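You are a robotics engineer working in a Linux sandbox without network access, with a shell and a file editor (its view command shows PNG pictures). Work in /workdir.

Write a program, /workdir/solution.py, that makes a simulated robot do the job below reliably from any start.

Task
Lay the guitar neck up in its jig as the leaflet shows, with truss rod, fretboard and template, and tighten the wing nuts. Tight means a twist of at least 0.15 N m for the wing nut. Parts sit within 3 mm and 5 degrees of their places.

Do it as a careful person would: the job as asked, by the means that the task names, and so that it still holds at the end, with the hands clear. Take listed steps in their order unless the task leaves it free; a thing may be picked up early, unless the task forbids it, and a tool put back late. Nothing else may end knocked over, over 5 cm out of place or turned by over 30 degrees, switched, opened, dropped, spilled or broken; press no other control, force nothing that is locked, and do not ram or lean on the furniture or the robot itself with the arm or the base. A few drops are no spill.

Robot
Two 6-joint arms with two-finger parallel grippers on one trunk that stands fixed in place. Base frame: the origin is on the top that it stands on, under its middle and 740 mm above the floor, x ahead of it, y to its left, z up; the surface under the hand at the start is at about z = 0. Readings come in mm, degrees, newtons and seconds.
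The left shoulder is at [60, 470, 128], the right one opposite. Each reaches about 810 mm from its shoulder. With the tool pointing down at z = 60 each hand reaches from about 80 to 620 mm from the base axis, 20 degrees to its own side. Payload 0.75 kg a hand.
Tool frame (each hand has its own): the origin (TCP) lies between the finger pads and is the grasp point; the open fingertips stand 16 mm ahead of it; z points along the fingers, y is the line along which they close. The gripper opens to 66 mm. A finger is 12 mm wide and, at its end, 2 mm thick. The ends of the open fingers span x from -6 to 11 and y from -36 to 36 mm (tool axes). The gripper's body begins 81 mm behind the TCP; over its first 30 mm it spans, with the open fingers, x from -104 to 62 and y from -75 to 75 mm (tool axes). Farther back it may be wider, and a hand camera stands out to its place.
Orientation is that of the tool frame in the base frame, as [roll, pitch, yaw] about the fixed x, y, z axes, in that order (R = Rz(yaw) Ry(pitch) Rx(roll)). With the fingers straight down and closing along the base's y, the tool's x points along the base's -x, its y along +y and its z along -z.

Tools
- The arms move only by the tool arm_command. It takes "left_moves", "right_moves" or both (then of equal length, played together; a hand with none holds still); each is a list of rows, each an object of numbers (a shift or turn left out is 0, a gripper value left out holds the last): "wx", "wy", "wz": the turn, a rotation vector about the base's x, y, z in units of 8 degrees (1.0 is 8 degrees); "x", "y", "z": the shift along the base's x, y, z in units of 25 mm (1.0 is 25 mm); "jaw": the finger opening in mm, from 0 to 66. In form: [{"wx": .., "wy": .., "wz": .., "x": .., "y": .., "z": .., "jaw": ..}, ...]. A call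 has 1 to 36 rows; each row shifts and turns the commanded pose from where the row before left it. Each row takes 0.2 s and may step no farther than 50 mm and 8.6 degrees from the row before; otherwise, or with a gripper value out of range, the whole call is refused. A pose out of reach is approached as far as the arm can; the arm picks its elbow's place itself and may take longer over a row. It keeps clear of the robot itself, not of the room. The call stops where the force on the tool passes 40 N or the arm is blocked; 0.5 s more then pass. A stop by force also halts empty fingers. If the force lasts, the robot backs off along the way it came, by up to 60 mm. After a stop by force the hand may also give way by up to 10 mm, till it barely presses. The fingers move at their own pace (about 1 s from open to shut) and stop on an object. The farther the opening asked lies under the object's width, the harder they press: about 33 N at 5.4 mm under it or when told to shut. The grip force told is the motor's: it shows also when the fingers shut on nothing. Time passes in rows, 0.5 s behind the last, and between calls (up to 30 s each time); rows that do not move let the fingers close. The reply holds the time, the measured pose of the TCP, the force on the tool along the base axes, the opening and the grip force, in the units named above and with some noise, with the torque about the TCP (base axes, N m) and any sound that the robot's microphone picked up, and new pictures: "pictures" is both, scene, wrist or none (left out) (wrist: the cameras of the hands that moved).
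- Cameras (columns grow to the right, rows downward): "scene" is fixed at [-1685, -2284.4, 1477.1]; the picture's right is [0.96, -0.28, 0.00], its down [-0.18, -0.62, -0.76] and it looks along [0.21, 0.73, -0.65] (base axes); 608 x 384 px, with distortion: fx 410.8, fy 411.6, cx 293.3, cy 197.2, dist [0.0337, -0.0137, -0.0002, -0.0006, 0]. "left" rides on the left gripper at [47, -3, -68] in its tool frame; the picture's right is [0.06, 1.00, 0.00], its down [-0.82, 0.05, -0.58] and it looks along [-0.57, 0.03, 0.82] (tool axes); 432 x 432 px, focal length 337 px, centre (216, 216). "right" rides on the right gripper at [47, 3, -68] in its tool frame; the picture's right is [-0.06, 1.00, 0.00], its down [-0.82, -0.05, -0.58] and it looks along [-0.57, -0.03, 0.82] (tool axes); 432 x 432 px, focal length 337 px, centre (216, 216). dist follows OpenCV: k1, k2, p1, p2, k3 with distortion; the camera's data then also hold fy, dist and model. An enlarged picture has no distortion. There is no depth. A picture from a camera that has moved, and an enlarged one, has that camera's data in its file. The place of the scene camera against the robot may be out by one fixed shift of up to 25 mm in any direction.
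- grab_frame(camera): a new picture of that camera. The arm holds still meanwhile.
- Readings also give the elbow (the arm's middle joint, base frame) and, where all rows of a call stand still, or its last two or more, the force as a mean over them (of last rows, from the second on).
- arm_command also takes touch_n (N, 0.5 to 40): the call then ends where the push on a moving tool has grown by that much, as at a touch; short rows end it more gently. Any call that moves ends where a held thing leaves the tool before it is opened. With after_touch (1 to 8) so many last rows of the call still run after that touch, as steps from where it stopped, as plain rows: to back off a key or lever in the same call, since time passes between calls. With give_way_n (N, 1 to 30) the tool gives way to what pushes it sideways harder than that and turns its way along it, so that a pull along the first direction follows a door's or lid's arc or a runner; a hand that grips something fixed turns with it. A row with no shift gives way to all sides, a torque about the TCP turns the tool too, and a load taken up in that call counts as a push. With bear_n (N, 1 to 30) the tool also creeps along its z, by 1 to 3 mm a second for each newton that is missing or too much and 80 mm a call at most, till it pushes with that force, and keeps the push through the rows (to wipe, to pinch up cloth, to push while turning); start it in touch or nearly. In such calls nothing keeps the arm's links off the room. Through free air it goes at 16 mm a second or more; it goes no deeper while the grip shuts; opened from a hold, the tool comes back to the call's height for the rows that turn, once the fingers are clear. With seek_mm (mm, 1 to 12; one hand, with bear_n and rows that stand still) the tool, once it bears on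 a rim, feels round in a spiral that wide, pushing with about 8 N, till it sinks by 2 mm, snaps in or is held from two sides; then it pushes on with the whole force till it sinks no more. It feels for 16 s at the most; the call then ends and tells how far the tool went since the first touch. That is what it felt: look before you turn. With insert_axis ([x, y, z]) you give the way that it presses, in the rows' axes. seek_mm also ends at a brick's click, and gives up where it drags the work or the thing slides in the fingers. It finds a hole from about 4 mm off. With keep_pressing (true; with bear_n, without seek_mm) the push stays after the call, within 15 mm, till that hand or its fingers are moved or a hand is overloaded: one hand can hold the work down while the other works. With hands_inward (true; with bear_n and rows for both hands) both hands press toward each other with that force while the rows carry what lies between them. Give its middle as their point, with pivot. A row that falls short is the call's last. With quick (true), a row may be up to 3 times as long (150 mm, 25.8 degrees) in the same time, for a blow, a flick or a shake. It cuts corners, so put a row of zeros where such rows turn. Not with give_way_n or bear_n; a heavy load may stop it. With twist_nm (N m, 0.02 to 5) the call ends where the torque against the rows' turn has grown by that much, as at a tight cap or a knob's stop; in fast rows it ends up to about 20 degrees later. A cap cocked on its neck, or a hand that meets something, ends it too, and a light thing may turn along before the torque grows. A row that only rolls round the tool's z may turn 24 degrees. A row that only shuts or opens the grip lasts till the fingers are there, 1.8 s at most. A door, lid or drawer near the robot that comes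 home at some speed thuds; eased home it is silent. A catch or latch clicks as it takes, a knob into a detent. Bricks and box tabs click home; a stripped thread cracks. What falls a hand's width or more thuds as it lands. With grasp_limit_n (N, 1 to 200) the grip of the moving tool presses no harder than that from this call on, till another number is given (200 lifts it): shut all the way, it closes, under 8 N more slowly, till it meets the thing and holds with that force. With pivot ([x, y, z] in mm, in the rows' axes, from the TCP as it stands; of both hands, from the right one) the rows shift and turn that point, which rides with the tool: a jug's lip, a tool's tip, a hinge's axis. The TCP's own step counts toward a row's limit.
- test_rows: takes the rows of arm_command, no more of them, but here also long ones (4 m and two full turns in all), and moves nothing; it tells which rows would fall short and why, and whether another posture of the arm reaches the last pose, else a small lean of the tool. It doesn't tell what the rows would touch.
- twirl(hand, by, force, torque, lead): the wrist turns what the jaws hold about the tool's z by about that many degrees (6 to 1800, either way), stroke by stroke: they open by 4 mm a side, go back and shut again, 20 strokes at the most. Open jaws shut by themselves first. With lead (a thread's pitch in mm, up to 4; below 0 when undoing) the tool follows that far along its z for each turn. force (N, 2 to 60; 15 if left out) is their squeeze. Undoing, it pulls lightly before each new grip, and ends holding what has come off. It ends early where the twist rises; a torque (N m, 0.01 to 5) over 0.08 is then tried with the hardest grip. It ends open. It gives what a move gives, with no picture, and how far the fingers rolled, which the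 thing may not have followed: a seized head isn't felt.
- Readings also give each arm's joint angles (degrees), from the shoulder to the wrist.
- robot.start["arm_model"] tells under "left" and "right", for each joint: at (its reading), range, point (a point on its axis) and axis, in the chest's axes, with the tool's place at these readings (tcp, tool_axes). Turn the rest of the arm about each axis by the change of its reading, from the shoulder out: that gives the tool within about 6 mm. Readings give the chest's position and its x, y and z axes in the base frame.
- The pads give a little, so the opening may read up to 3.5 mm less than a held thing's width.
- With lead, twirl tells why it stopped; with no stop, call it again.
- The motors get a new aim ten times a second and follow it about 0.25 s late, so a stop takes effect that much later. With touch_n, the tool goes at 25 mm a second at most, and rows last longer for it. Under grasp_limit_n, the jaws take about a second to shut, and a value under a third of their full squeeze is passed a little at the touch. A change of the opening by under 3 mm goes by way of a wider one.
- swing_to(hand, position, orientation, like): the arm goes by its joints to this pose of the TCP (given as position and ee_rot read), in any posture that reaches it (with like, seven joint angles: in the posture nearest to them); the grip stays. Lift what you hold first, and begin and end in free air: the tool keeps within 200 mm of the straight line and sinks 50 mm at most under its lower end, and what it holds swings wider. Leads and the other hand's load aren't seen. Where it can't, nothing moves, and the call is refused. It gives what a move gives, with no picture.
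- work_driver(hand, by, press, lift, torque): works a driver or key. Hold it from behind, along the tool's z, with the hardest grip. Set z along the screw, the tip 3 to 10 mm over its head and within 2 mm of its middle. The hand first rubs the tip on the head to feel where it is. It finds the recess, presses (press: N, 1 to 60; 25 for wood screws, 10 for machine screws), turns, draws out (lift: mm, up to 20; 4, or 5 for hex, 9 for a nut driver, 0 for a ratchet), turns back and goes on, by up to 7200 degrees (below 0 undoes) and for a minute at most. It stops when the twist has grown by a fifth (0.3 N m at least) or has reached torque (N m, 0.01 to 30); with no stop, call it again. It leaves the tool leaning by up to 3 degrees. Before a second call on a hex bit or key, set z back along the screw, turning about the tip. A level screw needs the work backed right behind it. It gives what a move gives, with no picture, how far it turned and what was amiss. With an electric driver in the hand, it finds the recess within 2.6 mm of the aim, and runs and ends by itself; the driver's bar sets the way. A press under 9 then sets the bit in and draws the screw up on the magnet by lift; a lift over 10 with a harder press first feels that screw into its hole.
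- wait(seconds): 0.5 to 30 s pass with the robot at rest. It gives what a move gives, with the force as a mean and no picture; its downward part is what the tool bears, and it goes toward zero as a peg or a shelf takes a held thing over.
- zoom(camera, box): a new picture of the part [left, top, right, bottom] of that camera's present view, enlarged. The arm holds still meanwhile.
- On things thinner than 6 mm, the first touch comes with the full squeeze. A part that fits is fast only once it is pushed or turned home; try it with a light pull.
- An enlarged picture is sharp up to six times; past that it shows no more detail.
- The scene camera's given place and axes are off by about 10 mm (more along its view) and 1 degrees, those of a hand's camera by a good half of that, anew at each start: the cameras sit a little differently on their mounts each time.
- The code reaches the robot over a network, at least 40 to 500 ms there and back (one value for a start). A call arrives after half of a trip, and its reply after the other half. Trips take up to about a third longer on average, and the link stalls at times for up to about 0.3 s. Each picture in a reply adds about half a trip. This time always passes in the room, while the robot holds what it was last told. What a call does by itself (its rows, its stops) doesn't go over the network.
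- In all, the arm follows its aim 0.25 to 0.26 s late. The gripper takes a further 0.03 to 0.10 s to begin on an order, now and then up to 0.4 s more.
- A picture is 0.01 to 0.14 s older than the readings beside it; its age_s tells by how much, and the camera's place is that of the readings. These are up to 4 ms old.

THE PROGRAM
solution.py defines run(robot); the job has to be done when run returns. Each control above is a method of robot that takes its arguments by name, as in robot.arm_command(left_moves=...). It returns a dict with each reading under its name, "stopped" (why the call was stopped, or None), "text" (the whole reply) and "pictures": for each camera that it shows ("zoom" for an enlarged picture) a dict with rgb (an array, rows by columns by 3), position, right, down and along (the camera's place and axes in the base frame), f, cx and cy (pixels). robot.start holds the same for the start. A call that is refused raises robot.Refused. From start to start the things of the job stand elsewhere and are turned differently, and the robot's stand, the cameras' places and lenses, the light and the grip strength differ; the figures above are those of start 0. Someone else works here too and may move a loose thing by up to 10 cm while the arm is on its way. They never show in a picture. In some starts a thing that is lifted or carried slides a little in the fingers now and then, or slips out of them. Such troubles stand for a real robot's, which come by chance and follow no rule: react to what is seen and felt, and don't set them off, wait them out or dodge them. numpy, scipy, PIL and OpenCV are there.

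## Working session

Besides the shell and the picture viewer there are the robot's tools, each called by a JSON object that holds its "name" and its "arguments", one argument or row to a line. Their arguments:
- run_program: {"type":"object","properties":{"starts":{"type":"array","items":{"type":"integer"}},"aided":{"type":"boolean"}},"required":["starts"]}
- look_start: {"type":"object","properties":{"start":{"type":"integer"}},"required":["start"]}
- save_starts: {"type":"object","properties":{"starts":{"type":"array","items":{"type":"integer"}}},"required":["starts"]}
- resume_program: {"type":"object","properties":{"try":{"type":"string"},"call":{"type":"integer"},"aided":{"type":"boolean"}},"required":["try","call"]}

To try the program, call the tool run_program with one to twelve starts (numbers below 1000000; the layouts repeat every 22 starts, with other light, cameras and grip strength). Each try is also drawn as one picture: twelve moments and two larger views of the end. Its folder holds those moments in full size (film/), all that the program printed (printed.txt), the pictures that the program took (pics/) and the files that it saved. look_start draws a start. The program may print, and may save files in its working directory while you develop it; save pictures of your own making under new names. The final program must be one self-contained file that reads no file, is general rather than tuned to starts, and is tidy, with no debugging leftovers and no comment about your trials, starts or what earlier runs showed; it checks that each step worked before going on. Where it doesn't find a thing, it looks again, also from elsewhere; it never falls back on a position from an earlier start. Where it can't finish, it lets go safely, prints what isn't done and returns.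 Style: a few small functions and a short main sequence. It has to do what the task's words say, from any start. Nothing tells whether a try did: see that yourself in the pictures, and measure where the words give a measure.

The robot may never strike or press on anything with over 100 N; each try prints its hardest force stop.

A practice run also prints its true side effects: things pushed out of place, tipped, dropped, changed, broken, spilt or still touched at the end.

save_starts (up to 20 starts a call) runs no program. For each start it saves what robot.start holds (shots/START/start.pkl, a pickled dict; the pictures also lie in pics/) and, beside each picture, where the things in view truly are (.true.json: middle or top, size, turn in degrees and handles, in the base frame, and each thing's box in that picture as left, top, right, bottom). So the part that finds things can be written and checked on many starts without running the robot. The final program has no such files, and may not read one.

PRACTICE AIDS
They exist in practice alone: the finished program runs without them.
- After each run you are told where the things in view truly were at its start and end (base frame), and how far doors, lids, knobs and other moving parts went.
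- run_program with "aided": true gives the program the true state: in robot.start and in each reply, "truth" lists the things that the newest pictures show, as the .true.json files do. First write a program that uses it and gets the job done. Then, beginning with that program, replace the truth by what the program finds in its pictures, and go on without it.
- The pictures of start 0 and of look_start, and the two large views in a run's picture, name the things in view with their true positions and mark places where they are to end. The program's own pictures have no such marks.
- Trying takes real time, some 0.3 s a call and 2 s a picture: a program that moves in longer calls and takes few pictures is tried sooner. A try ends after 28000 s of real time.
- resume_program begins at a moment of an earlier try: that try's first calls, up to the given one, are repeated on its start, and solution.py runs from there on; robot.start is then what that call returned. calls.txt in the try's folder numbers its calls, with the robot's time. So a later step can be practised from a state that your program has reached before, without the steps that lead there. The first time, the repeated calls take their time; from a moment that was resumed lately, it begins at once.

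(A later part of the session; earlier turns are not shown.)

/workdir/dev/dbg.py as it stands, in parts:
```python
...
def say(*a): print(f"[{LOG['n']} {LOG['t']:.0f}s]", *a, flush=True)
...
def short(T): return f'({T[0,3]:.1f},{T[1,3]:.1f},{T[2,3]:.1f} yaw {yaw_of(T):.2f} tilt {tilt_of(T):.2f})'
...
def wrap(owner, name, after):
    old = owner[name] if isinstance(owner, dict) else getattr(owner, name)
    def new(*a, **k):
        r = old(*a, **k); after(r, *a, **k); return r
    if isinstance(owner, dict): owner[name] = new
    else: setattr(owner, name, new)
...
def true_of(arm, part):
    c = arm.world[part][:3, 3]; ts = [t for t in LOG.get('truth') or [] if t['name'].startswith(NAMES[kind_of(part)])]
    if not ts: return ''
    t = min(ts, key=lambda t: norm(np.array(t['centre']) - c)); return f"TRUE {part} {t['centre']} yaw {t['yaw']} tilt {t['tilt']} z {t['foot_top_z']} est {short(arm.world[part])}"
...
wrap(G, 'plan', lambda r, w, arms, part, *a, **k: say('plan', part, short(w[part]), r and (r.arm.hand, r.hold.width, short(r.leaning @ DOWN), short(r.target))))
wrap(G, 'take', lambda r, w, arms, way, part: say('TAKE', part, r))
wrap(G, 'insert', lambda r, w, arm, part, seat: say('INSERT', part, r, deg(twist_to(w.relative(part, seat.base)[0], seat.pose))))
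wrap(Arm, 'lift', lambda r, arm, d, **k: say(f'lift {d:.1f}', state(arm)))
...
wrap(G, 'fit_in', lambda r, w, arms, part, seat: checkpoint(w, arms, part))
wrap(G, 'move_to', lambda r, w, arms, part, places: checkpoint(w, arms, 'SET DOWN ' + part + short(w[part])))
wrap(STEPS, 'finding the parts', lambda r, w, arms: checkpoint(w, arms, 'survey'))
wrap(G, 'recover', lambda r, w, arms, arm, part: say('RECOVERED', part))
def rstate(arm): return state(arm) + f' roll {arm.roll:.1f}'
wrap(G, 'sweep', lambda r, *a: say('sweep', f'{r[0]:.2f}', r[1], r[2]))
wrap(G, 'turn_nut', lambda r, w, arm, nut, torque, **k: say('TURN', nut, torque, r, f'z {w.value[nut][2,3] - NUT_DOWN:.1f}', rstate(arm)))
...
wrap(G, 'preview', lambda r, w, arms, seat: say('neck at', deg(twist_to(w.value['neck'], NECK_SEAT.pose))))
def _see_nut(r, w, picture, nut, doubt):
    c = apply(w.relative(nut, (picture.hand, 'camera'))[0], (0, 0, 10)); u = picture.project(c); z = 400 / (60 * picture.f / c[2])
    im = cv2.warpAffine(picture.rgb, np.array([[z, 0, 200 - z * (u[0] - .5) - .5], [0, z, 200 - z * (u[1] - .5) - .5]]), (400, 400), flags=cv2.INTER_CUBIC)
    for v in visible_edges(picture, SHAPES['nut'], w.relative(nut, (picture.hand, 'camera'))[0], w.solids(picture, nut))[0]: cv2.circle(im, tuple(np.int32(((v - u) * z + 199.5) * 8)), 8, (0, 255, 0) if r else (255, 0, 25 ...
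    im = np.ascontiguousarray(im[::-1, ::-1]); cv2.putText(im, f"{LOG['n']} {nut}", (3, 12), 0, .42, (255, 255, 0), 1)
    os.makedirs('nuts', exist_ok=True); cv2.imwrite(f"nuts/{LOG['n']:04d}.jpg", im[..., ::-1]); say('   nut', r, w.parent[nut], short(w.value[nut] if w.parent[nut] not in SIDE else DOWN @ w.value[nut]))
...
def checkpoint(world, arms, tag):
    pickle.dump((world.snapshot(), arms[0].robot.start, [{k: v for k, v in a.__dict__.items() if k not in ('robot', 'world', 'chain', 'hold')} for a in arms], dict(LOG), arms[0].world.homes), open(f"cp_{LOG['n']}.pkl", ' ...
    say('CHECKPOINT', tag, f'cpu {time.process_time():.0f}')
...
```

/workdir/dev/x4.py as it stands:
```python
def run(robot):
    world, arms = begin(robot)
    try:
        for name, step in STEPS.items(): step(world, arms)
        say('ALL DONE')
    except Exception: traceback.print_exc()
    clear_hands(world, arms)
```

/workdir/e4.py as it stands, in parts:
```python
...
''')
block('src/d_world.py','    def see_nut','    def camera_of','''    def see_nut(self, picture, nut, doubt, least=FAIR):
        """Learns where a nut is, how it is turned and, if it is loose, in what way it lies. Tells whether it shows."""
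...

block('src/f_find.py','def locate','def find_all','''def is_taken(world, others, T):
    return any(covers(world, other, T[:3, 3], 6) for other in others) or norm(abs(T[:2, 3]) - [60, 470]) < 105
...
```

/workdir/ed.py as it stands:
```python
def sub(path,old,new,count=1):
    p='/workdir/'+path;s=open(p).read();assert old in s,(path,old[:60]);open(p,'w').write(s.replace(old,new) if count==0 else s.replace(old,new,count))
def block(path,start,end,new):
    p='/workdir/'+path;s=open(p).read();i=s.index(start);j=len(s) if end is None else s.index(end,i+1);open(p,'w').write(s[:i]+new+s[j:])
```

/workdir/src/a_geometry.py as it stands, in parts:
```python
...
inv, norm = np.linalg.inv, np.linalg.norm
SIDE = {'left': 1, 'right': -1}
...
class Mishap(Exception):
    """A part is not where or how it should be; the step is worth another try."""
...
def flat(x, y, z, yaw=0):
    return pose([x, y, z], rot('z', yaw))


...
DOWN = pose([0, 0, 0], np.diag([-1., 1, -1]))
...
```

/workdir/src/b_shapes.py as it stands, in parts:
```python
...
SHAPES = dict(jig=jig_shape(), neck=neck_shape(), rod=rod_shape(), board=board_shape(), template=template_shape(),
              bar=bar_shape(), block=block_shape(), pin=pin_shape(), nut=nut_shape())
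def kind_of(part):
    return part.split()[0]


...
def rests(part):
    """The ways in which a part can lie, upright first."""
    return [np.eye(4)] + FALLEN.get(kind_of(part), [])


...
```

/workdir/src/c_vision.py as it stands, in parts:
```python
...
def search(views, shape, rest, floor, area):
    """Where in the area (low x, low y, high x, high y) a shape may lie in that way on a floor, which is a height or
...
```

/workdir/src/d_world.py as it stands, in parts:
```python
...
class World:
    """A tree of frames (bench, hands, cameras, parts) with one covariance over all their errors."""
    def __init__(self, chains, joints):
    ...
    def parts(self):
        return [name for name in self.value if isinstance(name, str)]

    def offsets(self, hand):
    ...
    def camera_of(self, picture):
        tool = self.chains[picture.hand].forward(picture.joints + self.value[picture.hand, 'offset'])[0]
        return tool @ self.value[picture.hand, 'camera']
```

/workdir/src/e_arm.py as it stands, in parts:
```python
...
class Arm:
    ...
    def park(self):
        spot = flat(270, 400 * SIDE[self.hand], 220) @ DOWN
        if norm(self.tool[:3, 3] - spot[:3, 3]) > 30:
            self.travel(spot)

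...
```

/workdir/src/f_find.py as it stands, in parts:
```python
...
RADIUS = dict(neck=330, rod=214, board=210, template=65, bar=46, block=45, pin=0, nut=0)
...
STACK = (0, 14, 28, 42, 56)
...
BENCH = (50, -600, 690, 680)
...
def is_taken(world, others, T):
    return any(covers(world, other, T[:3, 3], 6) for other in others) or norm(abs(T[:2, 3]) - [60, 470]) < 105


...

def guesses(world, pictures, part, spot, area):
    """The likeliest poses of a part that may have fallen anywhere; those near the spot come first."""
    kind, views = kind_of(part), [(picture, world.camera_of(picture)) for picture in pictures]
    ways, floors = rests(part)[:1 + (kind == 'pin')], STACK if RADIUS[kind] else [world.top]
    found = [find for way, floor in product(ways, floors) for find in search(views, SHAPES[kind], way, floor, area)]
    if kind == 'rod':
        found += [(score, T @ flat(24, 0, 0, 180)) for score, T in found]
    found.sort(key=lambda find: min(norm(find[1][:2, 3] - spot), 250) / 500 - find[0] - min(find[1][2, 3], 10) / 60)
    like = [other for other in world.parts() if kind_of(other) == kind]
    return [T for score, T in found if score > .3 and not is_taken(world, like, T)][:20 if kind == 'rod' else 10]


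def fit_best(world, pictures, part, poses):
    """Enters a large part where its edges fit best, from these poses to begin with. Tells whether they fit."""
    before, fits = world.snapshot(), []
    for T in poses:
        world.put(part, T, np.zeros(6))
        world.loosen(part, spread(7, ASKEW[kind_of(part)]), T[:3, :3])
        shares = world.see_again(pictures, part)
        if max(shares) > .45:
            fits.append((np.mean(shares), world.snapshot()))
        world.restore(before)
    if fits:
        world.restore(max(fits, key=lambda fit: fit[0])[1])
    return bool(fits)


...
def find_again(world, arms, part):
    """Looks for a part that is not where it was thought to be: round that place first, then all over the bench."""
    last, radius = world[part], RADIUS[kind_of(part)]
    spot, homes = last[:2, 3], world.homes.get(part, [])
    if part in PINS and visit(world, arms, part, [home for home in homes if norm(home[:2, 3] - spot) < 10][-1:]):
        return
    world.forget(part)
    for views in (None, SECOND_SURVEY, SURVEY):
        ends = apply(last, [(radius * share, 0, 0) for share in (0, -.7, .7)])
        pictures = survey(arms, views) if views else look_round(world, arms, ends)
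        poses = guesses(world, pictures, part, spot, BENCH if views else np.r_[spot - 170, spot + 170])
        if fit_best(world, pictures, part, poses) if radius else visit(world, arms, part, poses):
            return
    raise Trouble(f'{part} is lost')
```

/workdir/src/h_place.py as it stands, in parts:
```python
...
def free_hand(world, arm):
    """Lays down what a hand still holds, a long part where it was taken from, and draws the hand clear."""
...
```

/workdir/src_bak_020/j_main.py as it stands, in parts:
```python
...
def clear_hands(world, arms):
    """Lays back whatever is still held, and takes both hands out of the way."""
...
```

```bash
cd /workdir && cat src/g_take* src/h_place*
```

```text
# ---------------------------------------------------------------- taking a part

LEAFLET = 210       # the hands keep from going farther than this past the jig, where the leaflet leans
# Where the fingertips go on a part, how far they may slide or be skewed, and the part's width and top there.
Hold = namedtuple('Hold', 'x y height yaw slide skew width opening top')
HOLDS = dict(
    neck=[Hold(26, 0, 3, 0, 0, 0, 51.3, 66, NECK_THICK)], rod=[Hold(0, 0, 4.5, 0, 0, 0, 5.8, 24, 9)],
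    board=[Hold(0, 0, .8, 0, 0, 0, 49.5, 66, BOARD_THICK)], template=[Hold(0, 1.5, .8, 4, 0, 0, 54, 66, BOARD_THICK)],
    bar=[Hold(0, 0, 4, 90, 16, 0, 24, 42, BAR_THICK)], pin=[Hold(0, 0, 17, 0, 0, 0, 6, 24, PIN_LENGTH)],
    nut=[Hold(0, 0, 0, 0, 0, 20, 14.2, 28, 18), Hold(0, 0, 10, 90, 0, 12, 34, 44, 18),
         Hold(13, 0, 10, 0, 0, 0, 3.5, 12, 18), Hold(-13, 0, 10, 0, 0, 0, 3.5, 12, 18)])
FALLEN_HOLDS = dict(nut=Hold(0, -2.5, 0, 90, 0, 0, 33, 46, 16), pin=Hold(0, -2.5, 0, 90, 0, 0, 6, 24, 6))
Plan = namedtuple('Plan', 'arm hold grip leaning target')


def has_fallen(world, part):
    return tilt_of(rest_of(part, world[part])) > 0


def grips(world, part, upright):
    """Ways to hold a part: cost, the hold, the tool's pose against the part, and that pose leaning to reach farther."""
    kind, rest = kind_of(part), rest_of(part, world[part])
    holds, spins, tilts, leans = HOLDS[kind], (0, 180), range(-30, 31, 10), [0]
    if has_fallen(world, part):
        holds, tilts = [] if upright else [FALLEN_HOLDS[kind]], range(-45, 46, 5)
    elif upright:
        holds, tilts = holds[:1], [0]
    elif kind == 'pin':
        spins = range(0, 360, 30)
    elif RADIUS[kind] < 50:
        leans = (0, -6, 6, -12, 12)
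    for rank, hold in enumerate(holds):
        slides, skews = np.unique(np.linspace(-hold.slide, hold.slide, 5)), {-hold.skew, 0, hold.skew}
        for slide, skew, spin, tilt, lean in product(slides, skews, spins, tilts, leans):
            place = flat(hold.x, hold.y, hold.height + abs(tilt) / 15, hold.yaw) @ flat(slide, 0, 0, spin + skew)
            tool, leaning = (place @ pose([0, 0, 0], rot('xy', [angle, tilt])) @ DOWN @ flat(-1, 0, -FINGER_TIP)
                             for angle in (0, lean))
            cost = 8 * min(rank, 2) + abs(slide) / 10 + abs(skew) / 5 + abs(tilt) / 5 + abs(lean) / 1.5
            yield cost, hold, inv(rest) @ tool, inv(rest) @ raised(leaning, abs(lean) / 5)


def crowding(way, tool, others):
    """How near the open gripper comes to the edges of other parts; infinite if it cannot get there."""
    points = apply(inv(tool), others[others[:, 2] > apply(tool, [0, 0, FINGER_TIP])[2] + 1])
    gripper = finger_shape(way.hold.opening)
    gripper.solid(BODY[:, :2], -111, -81)
    gap = min((points @ planes[:, :3].T + planes[:, 3]).max(1).min(initial=5) for planes in gripper.solids)
    return 3 * (5 - gap) if gap > 1.5 and way.arm.reaches(tool, way.hold.opening) else np.inf


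def picks(world, arms, part, upright):
    """The ways to pick a part up, with their costs, cheapest first. Ways that have failed cost more."""
    ways, source, leaflet = [], world[part], world['jig'][0, 3] + LEAFLET
    for arm, (cost, hold, grip, leaning) in product(arms, grips(world, part, upright)):
        tool = source @ leaning
        cost += max(arm.strain(raised(tool, height), hold.opening) for height in (0, 45))
        cost += max(0, (apply(tool, BODY) @ [1, 0, -.36]).max() - leaflet) / 15
        cost += 5 * sum((abs(twist_to(tool, miss)) < spread(10, 8)).all() for miss in world.misses)
        ways.append((cost, Plan(arm, hold, grip, leaning, None)))
    return sorted(ways, key=lambda option: option[0])


def plan(world, arms, part, targets, upright=False):
    """The easiest way for one arm to bring a part to one of the targets, or None."""
    best, least, others = None, np.inf, world.edges(part)
    for cost, way in picks(world, arms, part, upright):
        if cost >= least:
            break
        cost += crowding(way, world[part] @ way.leaning, others)
        for target in targets if cost < least else []:
            tool = target @ way.grip
            total = cost + way.arm.strain(raised(tool, 12 if upright else 30), wound=upright) + tilt_of(target) / 2
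            if total < least and (total := total + crowding(way, tool, others)) < least:
                best, least = way._replace(target=target), total
    return best


def container(world, part):
    return 'block' if world.parent[part] == 'block' else part


def is_there(world, arm, part, shift, turn):
    """Looks whether a part lies about where it should, and learns just where."""
    part = container(world, part)
    return arm.inspect(part, spread([shift, shift, .1], [.05, .05, turn]), zoom=70 * (RADIUS[kind_of(part)] == 0))


def let_go(world, arm):
    """Opens the fingers and draws the hand up and away."""
    if arm.load:
        world.attach(arm.load, None)
    arm.set_jaw(max(arm.hold.opening, min(round(arm.opening), 66)))
    arm.lift(45)
    arm.shift(arm.overhead(arm.tool), jaw=66)


def close_in(world, way, part):
    """Brings the open fingers down round a part. Where they go right down to the bench, its touch tells their height,
    and a look whether the part lies between them."""
    arm, hold = way.arm, way.hold
    for _ in range(3):
        tool, floor = world[part] @ way.leaning, (world[part] @ inv(rest_of(part, world[part])))[2, 3]
        if not arm.settle(raised(tool, hold.top - hold.height + 5), .8, min(RADIUS[kind_of(part)], 60)):
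            return False
        arm.lower(arm.tool[2, 3] - tool[2, 3] + (-.4 if hold.height else 3))
        if hold.height:
            return True
        gap = apply(arm.tool, gripper_corners(arm.opening))[:, 2].min() - floor
        if abs(gap) < 6 and floor < 3:
            world.assume(arm.hand, None, raised(arm.tool, -gap - floor), spread([99, 99, .3], 99))
        if arm.give > 2.5:
            arm.lower(1.5 - arm.give)
        if is_there(world, arm, part, 1, 1) and gap < 6 and abs((inv(arm.tool) @ world[part] @ way.leaning)[0, 3]) < 2:
            return True
        arm.lift(hold.top + 5)
    return False


def off_the_bases(world, arms, part):
    """The shift that takes a part out from under the arms' shoulders."""
    outline = apply(world[part], SHAPES[kind_of(part)].edges[:, :3])[:, :2]
    nearest = min((point - arm.shoulder[:2] for arm in arms for point in outline), key=norm)
    return flat(*nearest * max(0, 128 / norm(nearest) - 1), 0)


def take(world, arms, way, part):
    """Grips a part and lifts it a little."""
    arm, kind = way.arm, kind_of(part)
    if way.hold.opening < 66:
        arm.set_jaw(way.hold.opening)
    arm.shift(raised(world[part] @ way.leaning, 40), jaw=way.hold.opening)
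    expect(is_there(world, arm, part, 1.5, 1), 'is not where it was')
    world.misses.append(world[part] @ way.leaning)
    expect(close_in(world, way, part), 'is hard to get at')
    aside, home = off_the_bases(world, arms, part), world[part]
    world.attach(part, arm.hand)
    with suppress(Slipped):
        arm.set_jaw(0)
    if not arm.holds:
        world.attach(part, 'block' if part in PINS and part not in world.homes else None)
        raise Mishap('cannot be gripped')
    world.misses.pop()
    world.homes.setdefault(part, []).append(aside @ home)
    shift, turn = dict(template=(1, 8), nut=(.4, 8)).get(kind, (.4, .4))
    world.loosen(part, spread([2 if kind == 'template' else .5, 4, .5], [8, 1.5, 4]))
    world.assume(part, arm.hand, inv(way.grip), spread([99, shift, 99], [.8, 99, turn]))
    if aside[:2, 3].any():
        arm.shift(raised(aside @ arm.tool, 12), step=12)
    arm.lift(45)


def fetch(world, arms, part, targets, upright=False):
    """Picks a part up so that it can be brought to one of the targets. Gives the plan, or None if there is none."""
    for _ in range(4):
        way, planned = plan(world, arms, part, targets, upright), world[part]
        if way is None:
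            return None
        clear_the_way(arms, way.arm)
        way.arm.hold, tool = way.hold, planned @ way.leaning
        way.arm.travel(way.arm.overhead(tool @ flat(0, 0, (CLEAR - tool[2, 3]) / tool[2, 2])))
        expect(is_there(world, way.arm, part, 3, 2), 'is not where it was')
        if (abs(twist_to(world[part], planned)) < spread(12, 12)).all():
            break
    take(world, arms, way, part)
    return way
# ---------------------------------------------------------------- putting a part in its place

# depth: from the first touch down to the place; fall: how far above it the fingers have to let go;
# near: by how much it may stop short of that; blind: whether the held part hides what it has to fit on
Seat = namedtuple('Seat', 'base pose depth spins fall near blind', defaults=([0], 0, 2, False))
# The neck's direction, and where its middle has to be then to pass the mast and the left arm's base.
TURNING = np.array([(-90, 240, 20), (-55, 220, 30), (-30, 190, 110), (0, 185, 190), (25, 195, 260), (37, 245, 305),
                    (45, 270, 295), (55, 290, 220), (90, 285, 140)])


def turning_path(arm, start, end):
    """Aims that carry the neck round, end for end."""
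    aims, last, side = [arm.joints_for(start)], arm.joints_for(end), SIDE[arm.hand]
    way = np.sign(yaw_of(arm.chain.forward((aims[0] + last) / 2)[0] @ inv(start)))
    for direction in np.linspace(-90, 90, 25) * way:
        T = flat(0, 0, 0, direction - 90 * way) @ end
        x, y = (np.interp(direction * side, TURNING[:, 0], column) for column in TURNING.T[1:])
        T[:2, 3] = x, y * side
        aims.append(arm.joints_for(T, aims[-1]))
    return aims + [last]


def holding(world, part, T):
    """The tool's pose that puts the held part at T."""
    return T @ inv(world.value[part])


def recheck(arm, part, shift, turn, zoom=0):
    """Looks how a part sits in the fingers."""
    return arm.inspect(part, spread([shift, shift / 4, shift], [turn / 3, turn, turn / 3]), zoom)


def bring(world, arm, part, T):
    """Carries the held part to a pose. A long part goes slowly and is kept level."""
    if RADIUS[kind_of(part)] < 100:
        return arm.travel(holding(world, part, T))
    recheck(arm, part, 1.5, 2)
    now = world[part]
    start, over = (arm.overhead(holding(world, part, X)) for X in (flat(*now[:3, 3], yaw_of(now)), T))
    path = arm.straight(arm.tool, start, arm.aim)
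    path += turning_path(arm, start, over) if abs(yaw_of(inv(now) @ T)) > 90 else [arm.joints_for(over)]
    if not arm.glide(path, step=25, turn=5):
        return False
    recheck(arm, part, 1.5, 2)
    return arm.shift(holding(world, part, T), step=25, turn=5)


def watch_end(world, arms, arm, part):
    """Brings the free hand's camera to the near end of a long part. Gives that arm and the point it sees."""
    helper, radius = next(other for other in arms if other is not arm), RADIUS[kind_of(part)]
    ends = apply(world[part], [(radius - 20, 0, 0), (20 - radius, 0, 0)])
    point = ends[norm(ends - helper.shoulder, axis=1).argmin()]
    view = helper.viewpoint(point, 300, avoid=arm.tool[:3, 3]) if radius > 100 else None
    if view is not None and helper.travel(view):
        world.see(helper.look(), [other for other in world.parts() if other != part and other not in NUTS])
        return helper, point
    return None, None


def insert(world, arm, part, seat, feel):
    """Lowers the held part into its seat bit by bit; with feel, it feels round where it stops short.
    Tells whether it is in."""
    def height():
        return (world[part] - world[seat.base] @ seat.pose)[2, 3] - seat.fall

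    aimed = height()
    while height() > 1.5:
        goal = max(min(height(), seat.depth - seat.fall + 1) - 6, -3)
        if not arm.lower(aimed - goal, step=3):
            return False
        aimed, reached = goal, height()
        if reached > goal + 4.5:
            if reached < seat.near or not feel:
                return reached < seat.near
            arm.seek()
            aimed = height()
            if aimed > reached - 1.5 or aimed < 3:
                return aimed < max(seat.near, 3)
    return True


def line_up(world, arms, arm, part, seat):
    """Brings the held part just over its seat."""
    def over(gap):
        return holding(world, part, raised(world[seat.base] @ seat.pose, seat.depth + gap))

    radius = RADIUS[kind_of(part)]
    if seat.base == 'neck':
        world.loosen('neck', spread([.5, .5, .1], [.03, .02, .1]))
    recheck(arm, part, 1.5, 2)
    helper, point = watch_end(world, arms, arm, part)
    arm.settle(over(5), 2, radius)
    recheck(arm, part, .3, .2)
    if helper:
        helper.inspect(part, spread([2.5, .2, .5], [.1, .3, .1]), 80, point)
    elif radius < 50:
        recheck(arm, part, .2, .2, zoom=32 + radius)
    return arm.settle(over(3), .45, radius, tries=5)


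def is_seated(world, arm, part, seat):
    """Looks from the side whether a part lies in its seat."""
    kind, seen = kind_of(part), False
    corners, radius = SHAPES[kind].edges[:, :3], RADIUS[kind]
    world.put(part, seat.pose, spread([1, .6, 3], [1, .8, .2]), seat.base)
    for slant, distance in ((40, 170), (22, 200), (52, 230)):
        view = arm.viewpoint(world[part][:3, 3], distance + radius / 2, slant)
        if view is not None and arm.travel(view):
            seen |= arm.inspect(part, spread([.5, .3, 1], [.2, .2, .1]), zoom=60 * (radius == 0))
        if seen and abs(apply(world.value[part], corners) - apply(seat.pose, corners)).max() < 5:
            world.assume(part, seat.base, seat.pose, spread([1, 1, .2], [.2, .05, 1]))
            return True
    return False


def middle_spots(world, part):
    """Places for a part on the bench between the arms, as far as can be from the other things. A part that has
    fallen over may be let go nearly upright, or else be laid down again the way it lies."""
    others, radius = world.edges(part)[:, :2], RADIUS[kind_of(part)]

    def room(spot):
        return norm(np.maximum(abs(others - spot) - [0, radius * (radius > 100)], 0), axis=1).min()

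    x, y = max(product(range(170, 250, 15), range(-80, 81, 20)),
               key=lambda spot: min(room(spot), 95) - norm(np.subtract(spot, (225, 0))) / 6)
    ways = [np.eye(4)]
    if has_fallen(world, part):
        ways += [pose([0, 0, 0], rot('x', lean)) for lean in (10, 20, 30, 40) if part in NUTS] + [rest_of(part, world[part])]
    return [flat(x, y, 0, yaw) @ way for way in ways for yaw in ((90, 270) if radius > 100 else range(0, 360, 30))]


def put_down(world, arm, part, place):
    """Lays the held part on the bench or on its rest, and looks where it lies."""
    expect(bring(world, arm, part, raised(place, 40)), 'cannot be set down')
    recheck(arm, part, 1.5, 2, zoom=40 * (part in PINS))
    arm.settle(holding(world, part, raised(place, 8)), 3)
    arm.lower(world[part][2, 3] - place[2, 3] + 3)
    let_go(world, arm)
    rest = rest_of(part, place)
    level = world[part] @ inv(rest)
    world.put(part, flat(*level[:2, 3], (place @ inv(rest))[2, 3], yaw_of(level)) @ rest, spread([1, 1, .1], [.03, .03, 1]))


def free_hand(world, arm):
    """Lays down what a hand still holds, a long part where it was taken from, and draws the hand clear."""
    if part := arm.load:
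        with suppress(Slipped):
            arm.set_jaw(0)
        arm.hold = arm.hold._replace(width=max(arm.opening, 3))
        places = [home for home in world.homes[part] if RADIUS[kind_of(part)] > 100 and tilt_of(home) < 3]
        places += middle_spots(world, part)
        with suppress(Mishap):
            if arm.holds and arm.lift(45):
                put_down(world, arm, part, max(places, key=lambda place: arm.reaches(holding(world, part, place))))
    if arm.load or arm.opening < 60 or not arm.is_up:
        let_go(world, arm)


def persist(step, world, arms, part, seat):
    """Runs a step with a part till it works. After each mishap it frees the hands and finds the part again."""
    for tries_left in reversed(range(7)):
        try:
            return step(world, arms, part, seat)
        except Mishap as mishap:
            if not tries_left:
                raise Trouble(f'{part} {mishap}') from None
            for arm in arms:
                free_hand(world, arm)
            find_again(world, arms, container(world, part))


def preview(world, arms, seat):
    """Looks at a seat with an empty hand, since the neck may have shifted between its stops."""
    if arm := go_look(arms, (world[seat.base] @ seat.pose)[:3, 3], 230):
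        world.loosen('board', spread([.5, .3, 0], 0))
        arm.inspect(seat.base, spread([1, .7, .1], [.03, .02, .15]))


def pick_for(world, arms, part, seat):
    """Picks a part up for its seat, by way of the bench's middle if it has fallen over or no arm reaches both.
    Gives the plan, and the seat as the part is turned."""
    for _ in range(4):
        if seat.blind:
            preview(world, arms, seat)
        seats = [seat._replace(pose=seat.pose @ flat(0, 0, 0, spin)) for spin in seat.spins]
        targets = [world[seat.base] @ turned.pose for turned in seats]
        if not has_fallen(world, part) and (way := fetch(world, arms, part, targets, part in NUTS)):
            return way, next(turned for turned, target in zip(seats, targets) if target is way.target)
        way = fetch(world, arms, part, middle_spots(world, part))
        expect(way, 'is out of reach')
        put_down(world, way.arm, part, way.target)
        expect(is_there(world, way.arm, part, 2, 3), 'does not stay where it is put')
    raise Mishap('is out of reach')


def lower_into(world, arms, way, part, seat):
    """Carries the held part to its seat and tries a few times to get it in. If it slips out just over the seat,
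    it may have fallen in."""
    arm = way.arm
    try:
        expect(bring(world, arm, part, raised(world[seat.base] @ seat.pose, seat.depth + 25)), 'cannot be carried')
        for attempt in range(4):
            expect(RADIUS[kind_of(part)] < 100 or tilt_of(way.grip @ world.value[part]) < 7, 'tips in the fingers')
            if line_up(world, arms, arm, part, seat) and insert(world, arm, part, seat, feel=attempt % 2):
                return
            arm.lift(25)
        raise Mishap('does not go in')
    except Slipped:
        if (abs(world[part] - world[seat.base] @ seat.pose)[:3, 3] > [8, 8, seat.depth + 40]).any():
            raise


def fit_in(world, arms, part, seat):
    """Puts a part in its seat and sees that it lies there."""
    way, seat = pick_for(world, arms, part, seat)
    lower_into(world, arms, way, part, seat)
    let_go(world, way.arm)
    expect(is_seated(world, way.arm, part, seat), 'does not lie right')
```

```bash
cd /workdir && cat src/i_nuts* src/j_main*; cat dev/lib.py ed.py lk.py
```

```text
# ---------------------------------------------------------------- screwing the nuts down

CLAMP_HEIGHT = JIG_TOP + NECK_THICK + BOARD_THICK
NUT_DOWN, THREAD_TOP, PITCH = CLAMP_HEIGHT + BAR_THICK, STUD_TOP - 6.5, 1
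STROKE_END = 155            # the wrist's roll at which each stroke ends
SNUG, TIGHT = .2, .3        # N m


def rolled(arm, aim, roll):
    return np.r_[aim[:5], roll * arm.clockwise]


def nut_grip(world, nut):
    """The tool's pose on the hub of a nut that sits on its stud, with the fingertips well clear of the bar."""
    height = world.value[nut][2, 3]
    return raised(world[nut], max(2.5, NUT_DOWN + 5 - height)) @ DOWN @ flat(0, 0, -FINGER_TIP)


def turn_nut(world, arm, nut, torque, step=24):
    """Shuts the fingers and turns the nut clockwise, pressing it on while it is high. Tells whether the twist rose."""
    start, press = arm.roll, 3 * (world.value[nut][2, 3] > THREAD_TOP - 1.5)
    end = rolled(arm, arm.sunk(press), STROKE_END)
    aims = np.linspace(arm.aim, end, 2 + int((STROKE_END - start) / step))
    if press:
        aims[1:, :5] = end[:5]
    arm.send(aims[:36], jaw=0, quick=True, twist_nm=torque)
    angle = arm.roll - start
    world.value[nut] = world.value[nut] @ flat(0, 0, -angle / 360 * PITCH, -angle)
    return 'torque' in (arm.stopped or '')


def wind_back(world, arm, nut):
    """Opens the fingers, turns the wrist back clear of the wings and comes down round the hub again."""
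    if arm.adrift:
        arm.set_jaw(54)
        arm.lift(20)
    q = arm.joints_for(nut_grip(world, nut), arm.aim)
    q = rolled(arm, q, (q[5] * arm.clockwise + 160) % 180 - 160)
    arm.send([arm.aim, rolled(arm, q - RUN_UP, arm.roll), q - RUN_UP], jaw=54, quick=True)
    tool = nut_grip(world, nut)
    arm.settle(min((tool, tool @ flat(0, 0, 0, 180)), key=lambda T: abs(yaw_of(inv(arm.tool) @ T))), 1.5, tries=3)


def sits_on_stud(world, arm, nut):
    """Looks how high a nut sits on its stud and how it is turned."""
    if arm.opening < 50:
        arm.set_jaw(54)
    return arm.inspect(nut, spread([.1, .1, 2], [.05, .05, 1]), zoom=50)


def screw_down(world, arm, nut, gap):
    """Turns a nut stroke by stroke till it should be gap over the bar. Tells whether the twist rose before that."""
    while world.value[nut][2, 3] > NUT_DOWN + gap:
        wind_back(world, arm, nut)
        if turn_nut(world, arm, nut, SNUG):
            return True
        if not arm.holds:
            break
    return False


def start_nut(world, arms, nut, seat):
    """Puts a nut on its stud and runs it down till it nearly touches the bar. Gives the arm that did it."""
    way, seat = pick_for(world, arms, nut, seat)
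    lower_into(world, arms, way, nut, seat)
    arm, yaw = way.arm, yaw_of(inv(world['jig'] @ seat.pose) @ world[nut])
    world.put(nut, seat.pose @ flat(0, 0, 0, yaw), spread([.2, .2, .5], [.3, .3, 2]), 'jig')
    if arm.holds:
        turn_nut(world, arm, nut, SNUG)
    else:
        expect(sits_on_stud(world, arm, nut), 'slips from the fingers')
    for _ in range(5):
        screw_down(world, arm, nut, 1)
        expect(sits_on_stud(world, arm, nut), 'falls off its stud')
        if world.value[nut][2, 3] < NUT_DOWN + 1.3:
            let_go(world, arm)
            return arm
    raise Trouble(f'{nut} does not run down its stud')


def tighten(world, arms, arm, nut):
    """Tightens a nut; it counts as tight when it lies on the bar and a slow turn from a fresh grip meets the twist."""
    clear_the_way(arms, arm)
    arm.hold = HOLDS['nut'][0]
    arm.travel(min((raised(nut_grip(world, nut), 30) @ flat(0, 0, 0, spin) for spin in (0, 180)), key=arm.strain))
    for _ in range(5):
        if sits_on_stud(world, arm, nut) and screw_down(world, arm, nut, -3) and sits_on_stud(world, arm, nut):
            wind_back(world, arm, nut)
            if turn_nut(world, arm, nut, TIGHT, step=2) and arm.holds and sits_on_stud(world, arm, nut):
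                if world.value[nut][2, 3] < NUT_DOWN + 3:
                    return let_go(world, arm)
    raise Trouble(f'{nut} does not get tight')
# ---------------------------------------------------------------- the job

ANY_WAY = range(0, 360, 30)
NECK_SEAT = Seat('jig', flat(NECK_X, 0, JIG_TOP), 10)
ROD_SEAT = Seat('neck', flat(-93.5, 0, NECK_THICK - 9.8), 9.8, fall=5.8, near=3.2)
PIN_SEATS = [Seat('neck', flat(x, y, NECK_THICK - 10.5), 10.5, ANY_WAY) for x, y in PIN_HOLES]
BOARD_SEAT = Seat('neck', flat(BOARD_X, 0, NECK_THICK), 16)
TEMPLATE_SEAT = Seat('neck', flat(TEMPLATE_X, 0, HEAD_THICK), 10, blind=True)
BAR_SEATS = [Seat('jig', flat(x, 0, CLAMP_HEIGHT), STUD_TOP - CLAMP_HEIGHT, [0, 180]) for x, _ in STUDS[::2]]
NUT_SEATS = [Seat('jig', flat(x, y, THREAD_TOP), STUD_TOP - THREAD_TOP, ANY_WAY, near=4) for x, y in STUDS]


def in_turn(world, arms, parts, seats):
    """Pairs each seat with the nearest of the like parts that are left, if can be one that a single arm can bring."""
    parts = list(parts)
    for seat in seats:
        place = world[seat.base] @ seat.pose
        targets = [place @ flat(0, 0, 0, spin) for spin in seat.spins]
        parts.sort(key=lambda part: (plan(world, arms, part, targets, part in NUTS) is None,
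                                     norm(world[part][:2, 3] - place[:2, 3])))
        yield parts.pop(0), seat


def fit_each(world, arms, pairs):
    for part, seat in pairs:
        persist(fit_in, world, arms, part, seat)


def fit_nuts(world, arms):
    """Runs all four nuts down before it tightens any, the highest first, so that the bars stay level."""
    started = {nut: persist(start_nut, world, arms, nut, seat) for nut, seat in in_turn(world, arms, NUTS, NUT_SEATS)}
    for nut in sorted(started, key=lambda nut: -world.value[nut][2, 3]):
        tighten(world, arms, started[nut], nut)


STEPS = {
    'finding the parts': find_all,
    'neck': lambda world, arms: fit_each(world, arms, [('neck', NECK_SEAT)]),
    'truss rod': lambda world, arms: fit_each(world, arms, [('rod', ROD_SEAT)]),
    'pins': lambda world, arms: fit_each(world, arms, zip(PINS, PIN_SEATS)),
    'fretboard': lambda world, arms: fit_each(world, arms, [('board', BOARD_SEAT)]),
    'template': lambda world, arms: fit_each(world, arms, [('template', TEMPLATE_SEAT)]),
    'clamp bars': lambda world, arms: fit_each(world, arms, in_turn(world, arms, BARS, BAR_SEATS)),
    'wing nuts': fit_nuts}


def run(robot):
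    chains = {hand: Chain(robot.start, hand) for hand in SIDE}
    world = World(chains, {hand: chains[hand].home for hand in SIDE})
    arms, left_to_do = [Arm(robot, world, hand) for hand in SIDE], list(STEPS)
    try:
        for name, step in STEPS.items():
            step(world, arms)
            left_to_do.remove(name)
    except (Trouble, robot.Refused) as trouble:
        print(f'Stopped: {trouble}. Not done: {", ".join(left_to_do)}.')
    for arm in arms:
        free_hand(world, arm)
        arm.park()
import glob,pickle,time,json,sys
for _f in sorted(glob.glob('/workdir/src/[a-y]_*.py')): exec(compile(open(_f).read(),_f,'exec'))
np.set_printoptions(precision=2,suppress=True,linewidth=200)
def save(name,im): cv2.imwrite('/workdir/pics/'+name,np.ascontiguousarray(im[...,::-1]))
def tile(ims,c):
    ims=list(ims)
    while len(ims)%c: ims.append(np.zeros_like(ims[0]))
    return np.vstack([np.hstack(ims[i:i+c]) for i in range(0,len(ims),c)])
def cam_pose(p): return pose(p['position'],Rotation.from_matrix(np.array([p['right'],p['down'],p['along']]).T).as_matrix())
def old(run):
    log=pickle.load(open(f'/workdir/runs/{run}/log.pkl','rb'));ch={h:Chain(log[0][2],h) for h in SIDE};raw=[]
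    for i,(n,k,r) in enumerate(log):
        if 'left_position' in r: last=r
        for c,p in (r.get('pictures') or {}).items():
            h=k.get('camera') if c=='zoom' else c
            if h!='scene': raw.append((p,h,last,c=='zoom',i))
    bench={h:bench_colour([p['rgb'] for p,g,_,z,_ in raw if g==h and not z]) for h in SIDE};P=[]
    for p,h,r,z,i in raw:
        q=ch[h].inverse(cam_pose(p)@inv(given_mount(h)),np.array(r[h+'_joint angles'])[JOINTS])[0]
        pic=Picture(p,h,q,r[h+'_width'],bench[h]);pic.rgb=p['rgb'];pic.zoom=z;pic.i=i;P.append(pic)
    return World(ch,{h:ch[h].home.copy() for h in SIDE}),P
def overlay(w,pic,z=1.,text='',parts=None):
    im=cv2.resize(pic.rgb,None,fx=z,fy=z,interpolation=cv2.INTER_CUBIC)
    for n in (parts or w.parts())+[pic.hand]:
        sh=pic.fingers if n in SIDE else SHAPES[kind_of(n)]
        px,nm,sl,col,dk=visible_edges(pic,sh,w.relative(n,(pic.hand,'camera'))[0],[] if n in SIDE else w.solids(pic,n))
        if not len(px): continue
        m,o,_=find_edges(pic,px,nm,col,dk,3);ok=((m>.15)&(abs(o)<1.5)).any(1)
        for u,g in zip(px,ok): cv2.circle(im,tuple(np.int32(u*z*8-4)),6,(0,255,0) if g else (255,0,255),-1,cv2.LINE_AA,3)
    im=np.ascontiguousarray(im[::-1,::-1]);cv2.putText(im,text,(3,12),0,.42,(255,255,0),1);return im
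def truth(s):
    out={}
    for f in glob.glob(f'/workdir/shots/{s}/pics/*.true.json'):
        d=json.load(open(f))
        for t in (d if isinstance(d,list) else d['things']): out[(t['name'],tuple(t['centre']))]=t
    return out
def sub(path,old,new,count=1):
    p='/workdir/'+path;s=open(p).read();assert old in s,(path,old[:60]);open(p,'w').write(s.replace(old,new) if count==0 else s.replace(old,new,count))
def block(path,start,end,new):
    p='/workdir/'+path;s=open(p).read();i=s.index(start);j=len(s) if end is None else s.index(end,i+1);open(p,'w').write(s[:i]+new+s[j:])
import sys,cv2,glob,numpy as np
# lk.py run first last [columns] [size]
run=sys.argv[1];fs=sorted(glob.glob(f'/workdir/runs/{run}/*.jpg' if '/' in run else f'/workdir/runs/{run}/looks/*.jpg'))
if ',' in sys.argv[2]: want=set(map(int,sys.argv[2].strip(',').split(',')));fs=[f for f in fs if int(f[-8:-4]) in want];a=sys.argv[3:]
else: fs=[f for f in fs if int(sys.argv[2])<=int(f[-8:-4])<=int(sys.argv[3])];a=sys.argv[4:]
c=int(a[0]) if a else 4;z=int(a[1]) if len(a)>1 else 480
ims=[cv2.resize(cv2.imread(f),(z,z),interpolation=cv2.INTER_AREA) for f in fs]
while len(ims)%c: ims.append(ims[0]*0)
cv2.imwrite('/workdir/pics/a.png',np.vstack([np.hstack(ims[i:i+c]) for i in range(0,len(ims),c)]))
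```

```bash
cd /workdir && cat > e5.py <<'E'
from ed import *
sub('src/d_world.py','''        return [name for name in self.value if isinstance(name, str)]
''','''        return [name for name in self.value if isinstance(name, str) and self.parent[name] in (None, *SIDE, *self.value)]
''')
block('src/f_find.py','def guesses(','def fit_best','''def guesses(world, pictures, part, last, area):
    """The likeliest poses of a part that may have fallen anywhere; those near its last pose come first."""
    kind, views = kind_of(part), [(picture, world.camera_of(picture)) for picture in pictures]
    ways, floors = rests(part)[:1 + (kind == 'pin')], STACK if RADIUS[kind] else [world.top]
    found = [find for way, floor in product(ways, floors) for find in search(views, SHAPES[kind], way, floor, area)]
    if kind == 'rod':
        found += [(score, T @ flat(24, 0, 0, 180)) for score, T in found]
    if kind == 'block':
        found = [(score, T @ flat(0, 0, 0, 180 * (T[:3, 0] @ last[:3, 0] < 0))) for score, T in found]
    found.sort(key=lambda find: min(norm((find[1] - last)[:2, 3]), 250) / 500 - find[0] - min(find[1][2, 3], 10) / 60)
    like = [other for other in world.parts() if kind_of(other) == kind]
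    return [T for score, T in found if score > .3 and not is_taken(world, like, T)][:20 if kind == 'rod' else 10]


''')
sub('src/f_find.py','guesses(world, pictures, part, spot, BENCH','guesses(world, pictures, part, last, BENCH')
# dev tools
sub('dev/dbg.py',"wrap(G, 'insert', lambda r, w, arm, part, seat: say(","wrap(G, 'insert', lambda r, w, arm, part, seat, feel: say(")
sub('dev/dbg.py',"wrap(G, 'move_to', lambda r, w, arms, part, places: checkpoint(w, arms, 'SET DOWN ' + part + short(w[part])))","wrap(G, 'put_down', lambda r, w, arm, part, place: say('SET DOWN', part, short(w[part]), 'wanted', short(place)))")
sub('dev/dbg.py',"wrap(G, 'recover', lambda r, w, arms, arm, part: say('RECOVERED', part))","""wrap(G, 'find_again', lambda r, w, arms, part: say('FOUND AGAIN', part, short(w[part]), true_of(arms[0], part)))
wrap(G, 'guesses', lambda r, w, p, part, *a: say('guesses', part, *[short(T) for T in r[:5]]))
wrap(G, 'visit', lambda r, w, arms, part, poses: say('VISIT', part, r))
wrap(G, 'fit_best', lambda r, w, p, part, poses: say('FIT BEST', part, r))
def _mishap(s, *a): Exception.__init__(s, *a); say('MISHAP', type(s).__name__, *a, 'in', ' < '.join(f.name for f in traceback.extract_stack()[-2::-1] if f.name not in ('new', 'expect', '<lambda>'))[:110])
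Mishap.__init__ = _mishap
def _quiet(old):
    def new(world, pictures, part):
        for p in pictures: p.fresh = False
        return old(world, pictures, part)
    return new
World.see_again = _quiet(World.see_again)""")
sub('dev/dbg.py',"say('sweep', f'{r[0]:.2f}', r[1], r[2])","say('sweep', f'{r[0]:.2f}', r[1], r[2] is not None and short(r[2]))")
sub('dev/dbg.py',"def _see_nut(r, w, picture, nut, doubt):","def _see_nut(r, w, picture, nut, doubt, *a):")
sub('dev/dbg.py',"wrap(G, 'take', lambda r, w, arms, way, part: say('TAKE', part, r))","wrap(G, 'take', lambda r, w, arms, way, part: say('TAKEN', part))")
sub('dev/x4.py',"    clear_hands(world, arms)","    for arm in arms: free_hand(world, arm); arm.park()")
E
python3 e5.py && ./build.sh dev/dbg.py dev/x4.py && awk 'length>120{print FILENAME": "FNR": "length}' src/* ; export OMP_NUM_THREADS=1; (time python3 dev/fake.py 0 > /tmp/f0.txt 2>&1 &  python3 dev/fake.py 1 > /tmp/f1.txt 2>&1; wait); grep -hE "plan|CHECK|MISHAP|Error|DONE|FAKE|SET" /tmp/f0.txt | cut -c1-200 | head -70; tail -12 /tmp/f1.txt
```

```text
1922 solution.py
src/d_world.py: 47: 121
src/d_world.py: 121: 121
src/d_world.py: 123: 129
src/h_place.py: 128: 125
src/h_place.py: 141: 124
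[22 34s] CHECKPOINT survey cpu 2
[22 34s] plan neck (237.0,136.0,0.0 yaw -89.00 tilt 0.00) ('left', 51.3, '(27.0,0.0,19.5 yaw 0.00 tilt 0.00)', '(368.0,162.6,17.8 yaw -90.00 tilt 0.00)')
[49 78s] CHECKPOINT neck cpu 4
[49 78s] plan rod (473.0,351.0,12.0 yaw -90.00 tilt 0.00) ('left', 5.8, '(1.0,0.0,21.0 yaw 0.00 tilt 0.00)', '(368.0,256.1,29.8 yaw -90.00 tilt 0.00)')
[76 122s] CHECKPOINT rod cpu 5
[76 122s] plan pin 0 (398.5,-258.1,9.0 yaw -69.00 tilt 0.00) None
[76 122s] plan pin 0 (398.5,-258.1,9.0 yaw -69.00 tilt 0.00) ('right', 6, '(1.0,0.0,33.5 yaw 0.00 tilt 0.00)', '(200.0,0.0,0.0 yaw 0.00 tilt 0.00)')
[96 157s] SET DOWN pin 0 (200.0,-0.0,0.0 yaw 0.00 tilt 0.00) wanted (200.0,0.0,0.0 yaw 0.00 tilt 0.00)
[97 157s] plan pin 0 (200.0,-0.0,0.0 yaw 0.00 tilt 0.00) ('left', 6, '(1.0,0.0,33.5 yaw 0.00 tilt 0.00)', '(384.0,465.1,29.1 yaw -90.00 tilt 0.00)')
[122 198s] CHECKPOINT pin 0 cpu 10
[122 198s] plan pin 1 (357.5,-273.9,9.0 yaw -69.00 tilt 0.00) ('right', 6, '(4.1,-2.4,34.2 yaw 150.00 tilt 20.00)', '(354.0,80.1,29.1 yaw -90.00 tilt 0.00)')
[147 240s] CHECKPOINT pin 1 cpu 12
[147 240s] plan board (536.0,351.0,12.0 yaw -90.00 tilt 0.00) ('left', 49.5, '(1.0,0.0,17.3 yaw 0.00 tilt 0.00)', '(368.0,255.6,39.6 yaw -90.00 tilt 0.00)')
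[175 286s] CHECKPOINT board cpu 14
[178 291s] plan template (486.0,-149.0,12.0 yaw -90.00 tilt 0.00) ('right', 54, '(-1.0,1.4,17.3 yaw -176.00 tilt 0.00)', '(368.0,-66.9,33.6 yaw -90.00 tilt 0.00)')
[200 327s] CHECKPOINT template cpu 15
[200 327s] plan bar 0 (626.0,-204.0,0.0 yaw 58.00 tilt 0.00) None
[200 327s] plan bar 1 (515.0,47.0,0.0 yaw -86.00 tilt 0.00) ('left', 24, '(-0.0,-4.7,21.2 yaw 90.00 tilt 20.00)', '(368.0,370.0,45.6 yaw -90.00 tilt 0.00)')
[200 327s] plan bar 1 (515.0,47.0,0.0 yaw -86.00 tilt 0.00) ('left', 24, '(-0.0,-4.7,21.2 yaw 90.00 tilt 20.00)', '(368.0,370.0,45.6 yaw -90.00 tilt 0.00)')
[228 374s] CHECKPOINT bar 1 cpu 20
[228 374s] plan bar 0 (626.0,-204.0,0.0 yaw 58.00 tilt 0.00) None
[228 374s] plan bar 0 (626.0,-204.0,0.0 yaw 58.00 tilt 0.00) None
[228 374s] plan bar 0 (626.0,-204.0,0.0 yaw 58.00 tilt 0.00) ('right', 24, '(0.0,7.4,20.8 yaw -90.00 tilt 30.00)', '(200.0,0.0,0.0 yaw 90.00 tilt 0.00)')
[247 408s] SET DOWN bar 0 (200.0,0.0,0.0 yaw 90.00 tilt 0.00) wanted (200.0,0.0,0.0 yaw 90.00 tilt 0.00)
[248 408s] plan bar 0 (200.0,0.0,0.0 yaw 90.00 tilt 0.00) ('left', 24, '(0.0,1.0,20.5 yaw 90.00 tilt 0.00)', '(368.0,170.0,45.6 yaw -90.00 tilt 0.00)')
[276 454s] CHECKPOINT bar 0 cpu 28
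[276 454s] plan nut 0 (348.0,555.0,0.0 yaw 33.00 tilt 0.00) ('left', 14.2, '(1.0,0.0,16.5 yaw 0.00 tilt 0.00)', '(414.0,370.0,68.0 yaw 120.00 tilt 0.00)')
[276 454s] plan nut 1 (402.0,608.0,0.0 yaw 105.00 tilt 0.00) ('left', 14.2, '(-1.0,0.0,16.5 yaw 180.00 tilt 0.00)', '(414.0,370.0,68.0 yaw -60.00 tilt 0.00)')
[276 454s] plan nut 2 (190.0,330.0,0.0 yaw 0.00 tilt 0.00) ('left', 14.2, '(0.9,-0.3,16.5 yaw -20.00 tilt 0.00)', '(414.0,370.0,68.0 yaw 120.00 tilt 0.00)')
[276 454s] plan nut 3 (75.0,620.0,0.0 yaw 40.00 tilt 0.00) None
[276 454s] plan nut 0 (348.0,555.0,0.0 yaw 33.00 tilt 0.00) ('left', 14.2, '(1.0,0.0,16.5 yaw 0.00 tilt 0.00)', '(414.0,370.0,68.0 yaw 120.00 tilt 0.00)')
[332 582s] CHECKPOINT started nut 0 cpu 31
[332 582s] plan nut 2 (190.0,330.0,0.0 yaw 0.00 tilt 0.00) ('left', 14.2, '(0.9,-0.3,16.5 yaw -20.00 tilt 0.00)', '(322.0,370.0,68.0 yaw 120.00 tilt 0.00)')
[332 582s] plan nut 1 (402.0,608.0,0.0 yaw 105.00 tilt 0.00) ('left', 14.2, '(1.0,0.0,16.5 yaw 0.00 tilt 0.00)', '(322.0,370.0,68.0 yaw 120.00 tilt 0.00)')
[332 582s] plan nut 3 (75.0,620.0,0.0 yaw 40.00 tilt 0.00) None
[332 582s] plan nut 2 (190.0,330.0,0.0 yaw 0.00 tilt 0.00) ('left', 14.2, '(0.9,-0.3,16.5 yaw -20.00 tilt 0.00)', '(322.0,370.0,68.0 yaw 120.00 tilt 0.00)')
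[349 610s] MISHAP Mishap is hard to get at in take < take < fetch < pick_for < start_nut < persist < fit_nuts < run < <module>
[360 627s] plan nut 2 (306.5,214.0,17.8 yaw -81.43 tilt 0.00) ('left', 14.2, '(-1.0,0.0,16.5 yaw 180.00 tilt 0.00)', '(322.0,370.0,68.0 yaw -60.00 tilt 0.00)')
[415 753s] CHECKPOINT started nut 2 cpu 37
[415 753s] plan nut 1 (402.0,608.0,0.0 yaw 105.00 tilt 0.00) ('left', 14.2, '(1.0,0.0,16.5 yaw 0.00 tilt 0.00)', '(414.0,170.0,68.0 yaw 90.00 tilt 0.00)')
[415 753s] plan nut 3 (75.0,620.0,0.0 yaw 40.00 tilt 0.00) None
[415 753s] plan nut 1 (402.0,608.0,0.0 yaw 105.00 tilt 0.00) ('left', 14.2, '(1.0,0.0,16.5 yaw 0.00 tilt 0.00)', '(414.0,170.0,68.0 yaw 90.00 tilt 0.00)')
[470 877s] CHECKPOINT started nut 1 cpu 40
[470 877s] plan nut 3 (75.0,620.0,0.0 yaw 40.00 tilt 0.00) None
[470 877s] plan nut 3 (75.0,620.0,0.0 yaw 40.00 tilt 0.00) None
[470 877s] plan nut 3 (75.0,620.0,0.0 yaw 40.00 tilt 0.00) ('left', 14.2, '(9.1,0.0,15.8 yaw 0.00 tilt 30.00)', '(200.0,0.0,0.0 yaw 60.00 tilt 0.00)')
[489 910s] SET DOWN nut 3 (199.6,-0.7,0.0 yaw 59.97 tilt 0.00) wanted (200.0,0.0,0.0 yaw 60.00 tilt 0.00)
[490 910s] plan nut 3 (199.6,-0.7,0.0 yaw 59.97 tilt 0.00) ('left', 14.2, '(-1.0,0.0,16.5 yaw 180.00 tilt 0.00)', '(322.0,170.0,68.0 yaw -90.00 tilt 0.00)')
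[542 1027s] CHECKPOINT started nut 3 cpu 46
[564 1077s] CHECKPOINT TIGHT nut 3 cpu 47
[583 1118s] CHECKPOINT TIGHT nut 1 cpu 48
[602 1160s] CHECKPOINT TIGHT nut 0 cpu 48
[621 1201s] CHECKPOINT TIGHT nut 2 cpu 49
[621 1201s] ALL DONE
[610 1181s] ON STUD nut 0 True z 0.1 
[611 1184s] jaw 54 tool [321.78 170.06  83.1 ] give [0. 0. 0. 0. 0. 0.] F [0, 0, 0] M [0, 0, 0] w 54
[612 1185s] lift 20.0 tool [327.47 167.36 117.26] give [-0.  0. -0. -0. -0. -0.] F [0, 0, 0] M [0, 0, 0] w 54
[615 1193s] settle left [-0. -0. -0.  0. -0.  0.] lag [ 0. -0.  0. -0. -0.  0.]
[616 1201s] NOTE arm_command the torque grew 
[616 1201s] TURN nut 0 0.3 True z -0.1 tool [321.83 169.86  83.1 ] give [0. 0. 0. 0. 0. 0.] F [0, 0, 0] M [0, 0, 0] w 14.2 roll 44.9
[617 1203s] jaw 54 tool [321.83 169.86  83.1 ] give [0. 0. 0. 0. 0. 0.] F [0, 0, 0] M [0, 0, 0] w 54
[618 1203s] ON STUD nut 0 True z -0.1 
[619 1205s] jaw 54 tool [321.83 169.86  83.1 ] give [0. 0. 0. 0. 0. 0.] F [0, 0, 0] M [0, 0, 0] w 54
[620 1208s] lift 45.0 tool [326.88 167.91 142.41] give [-0.  0. -0. -0. -0. -0.] F [0, 0, 0] M [0, 0, 0] w 54
[621 1210s] CHECKPOINT TIGHT nut 0 cpu 43
[621 1210s] ALL DONE
real	0m50.664s
user	0m48.918s
sys	0m0.559s
```

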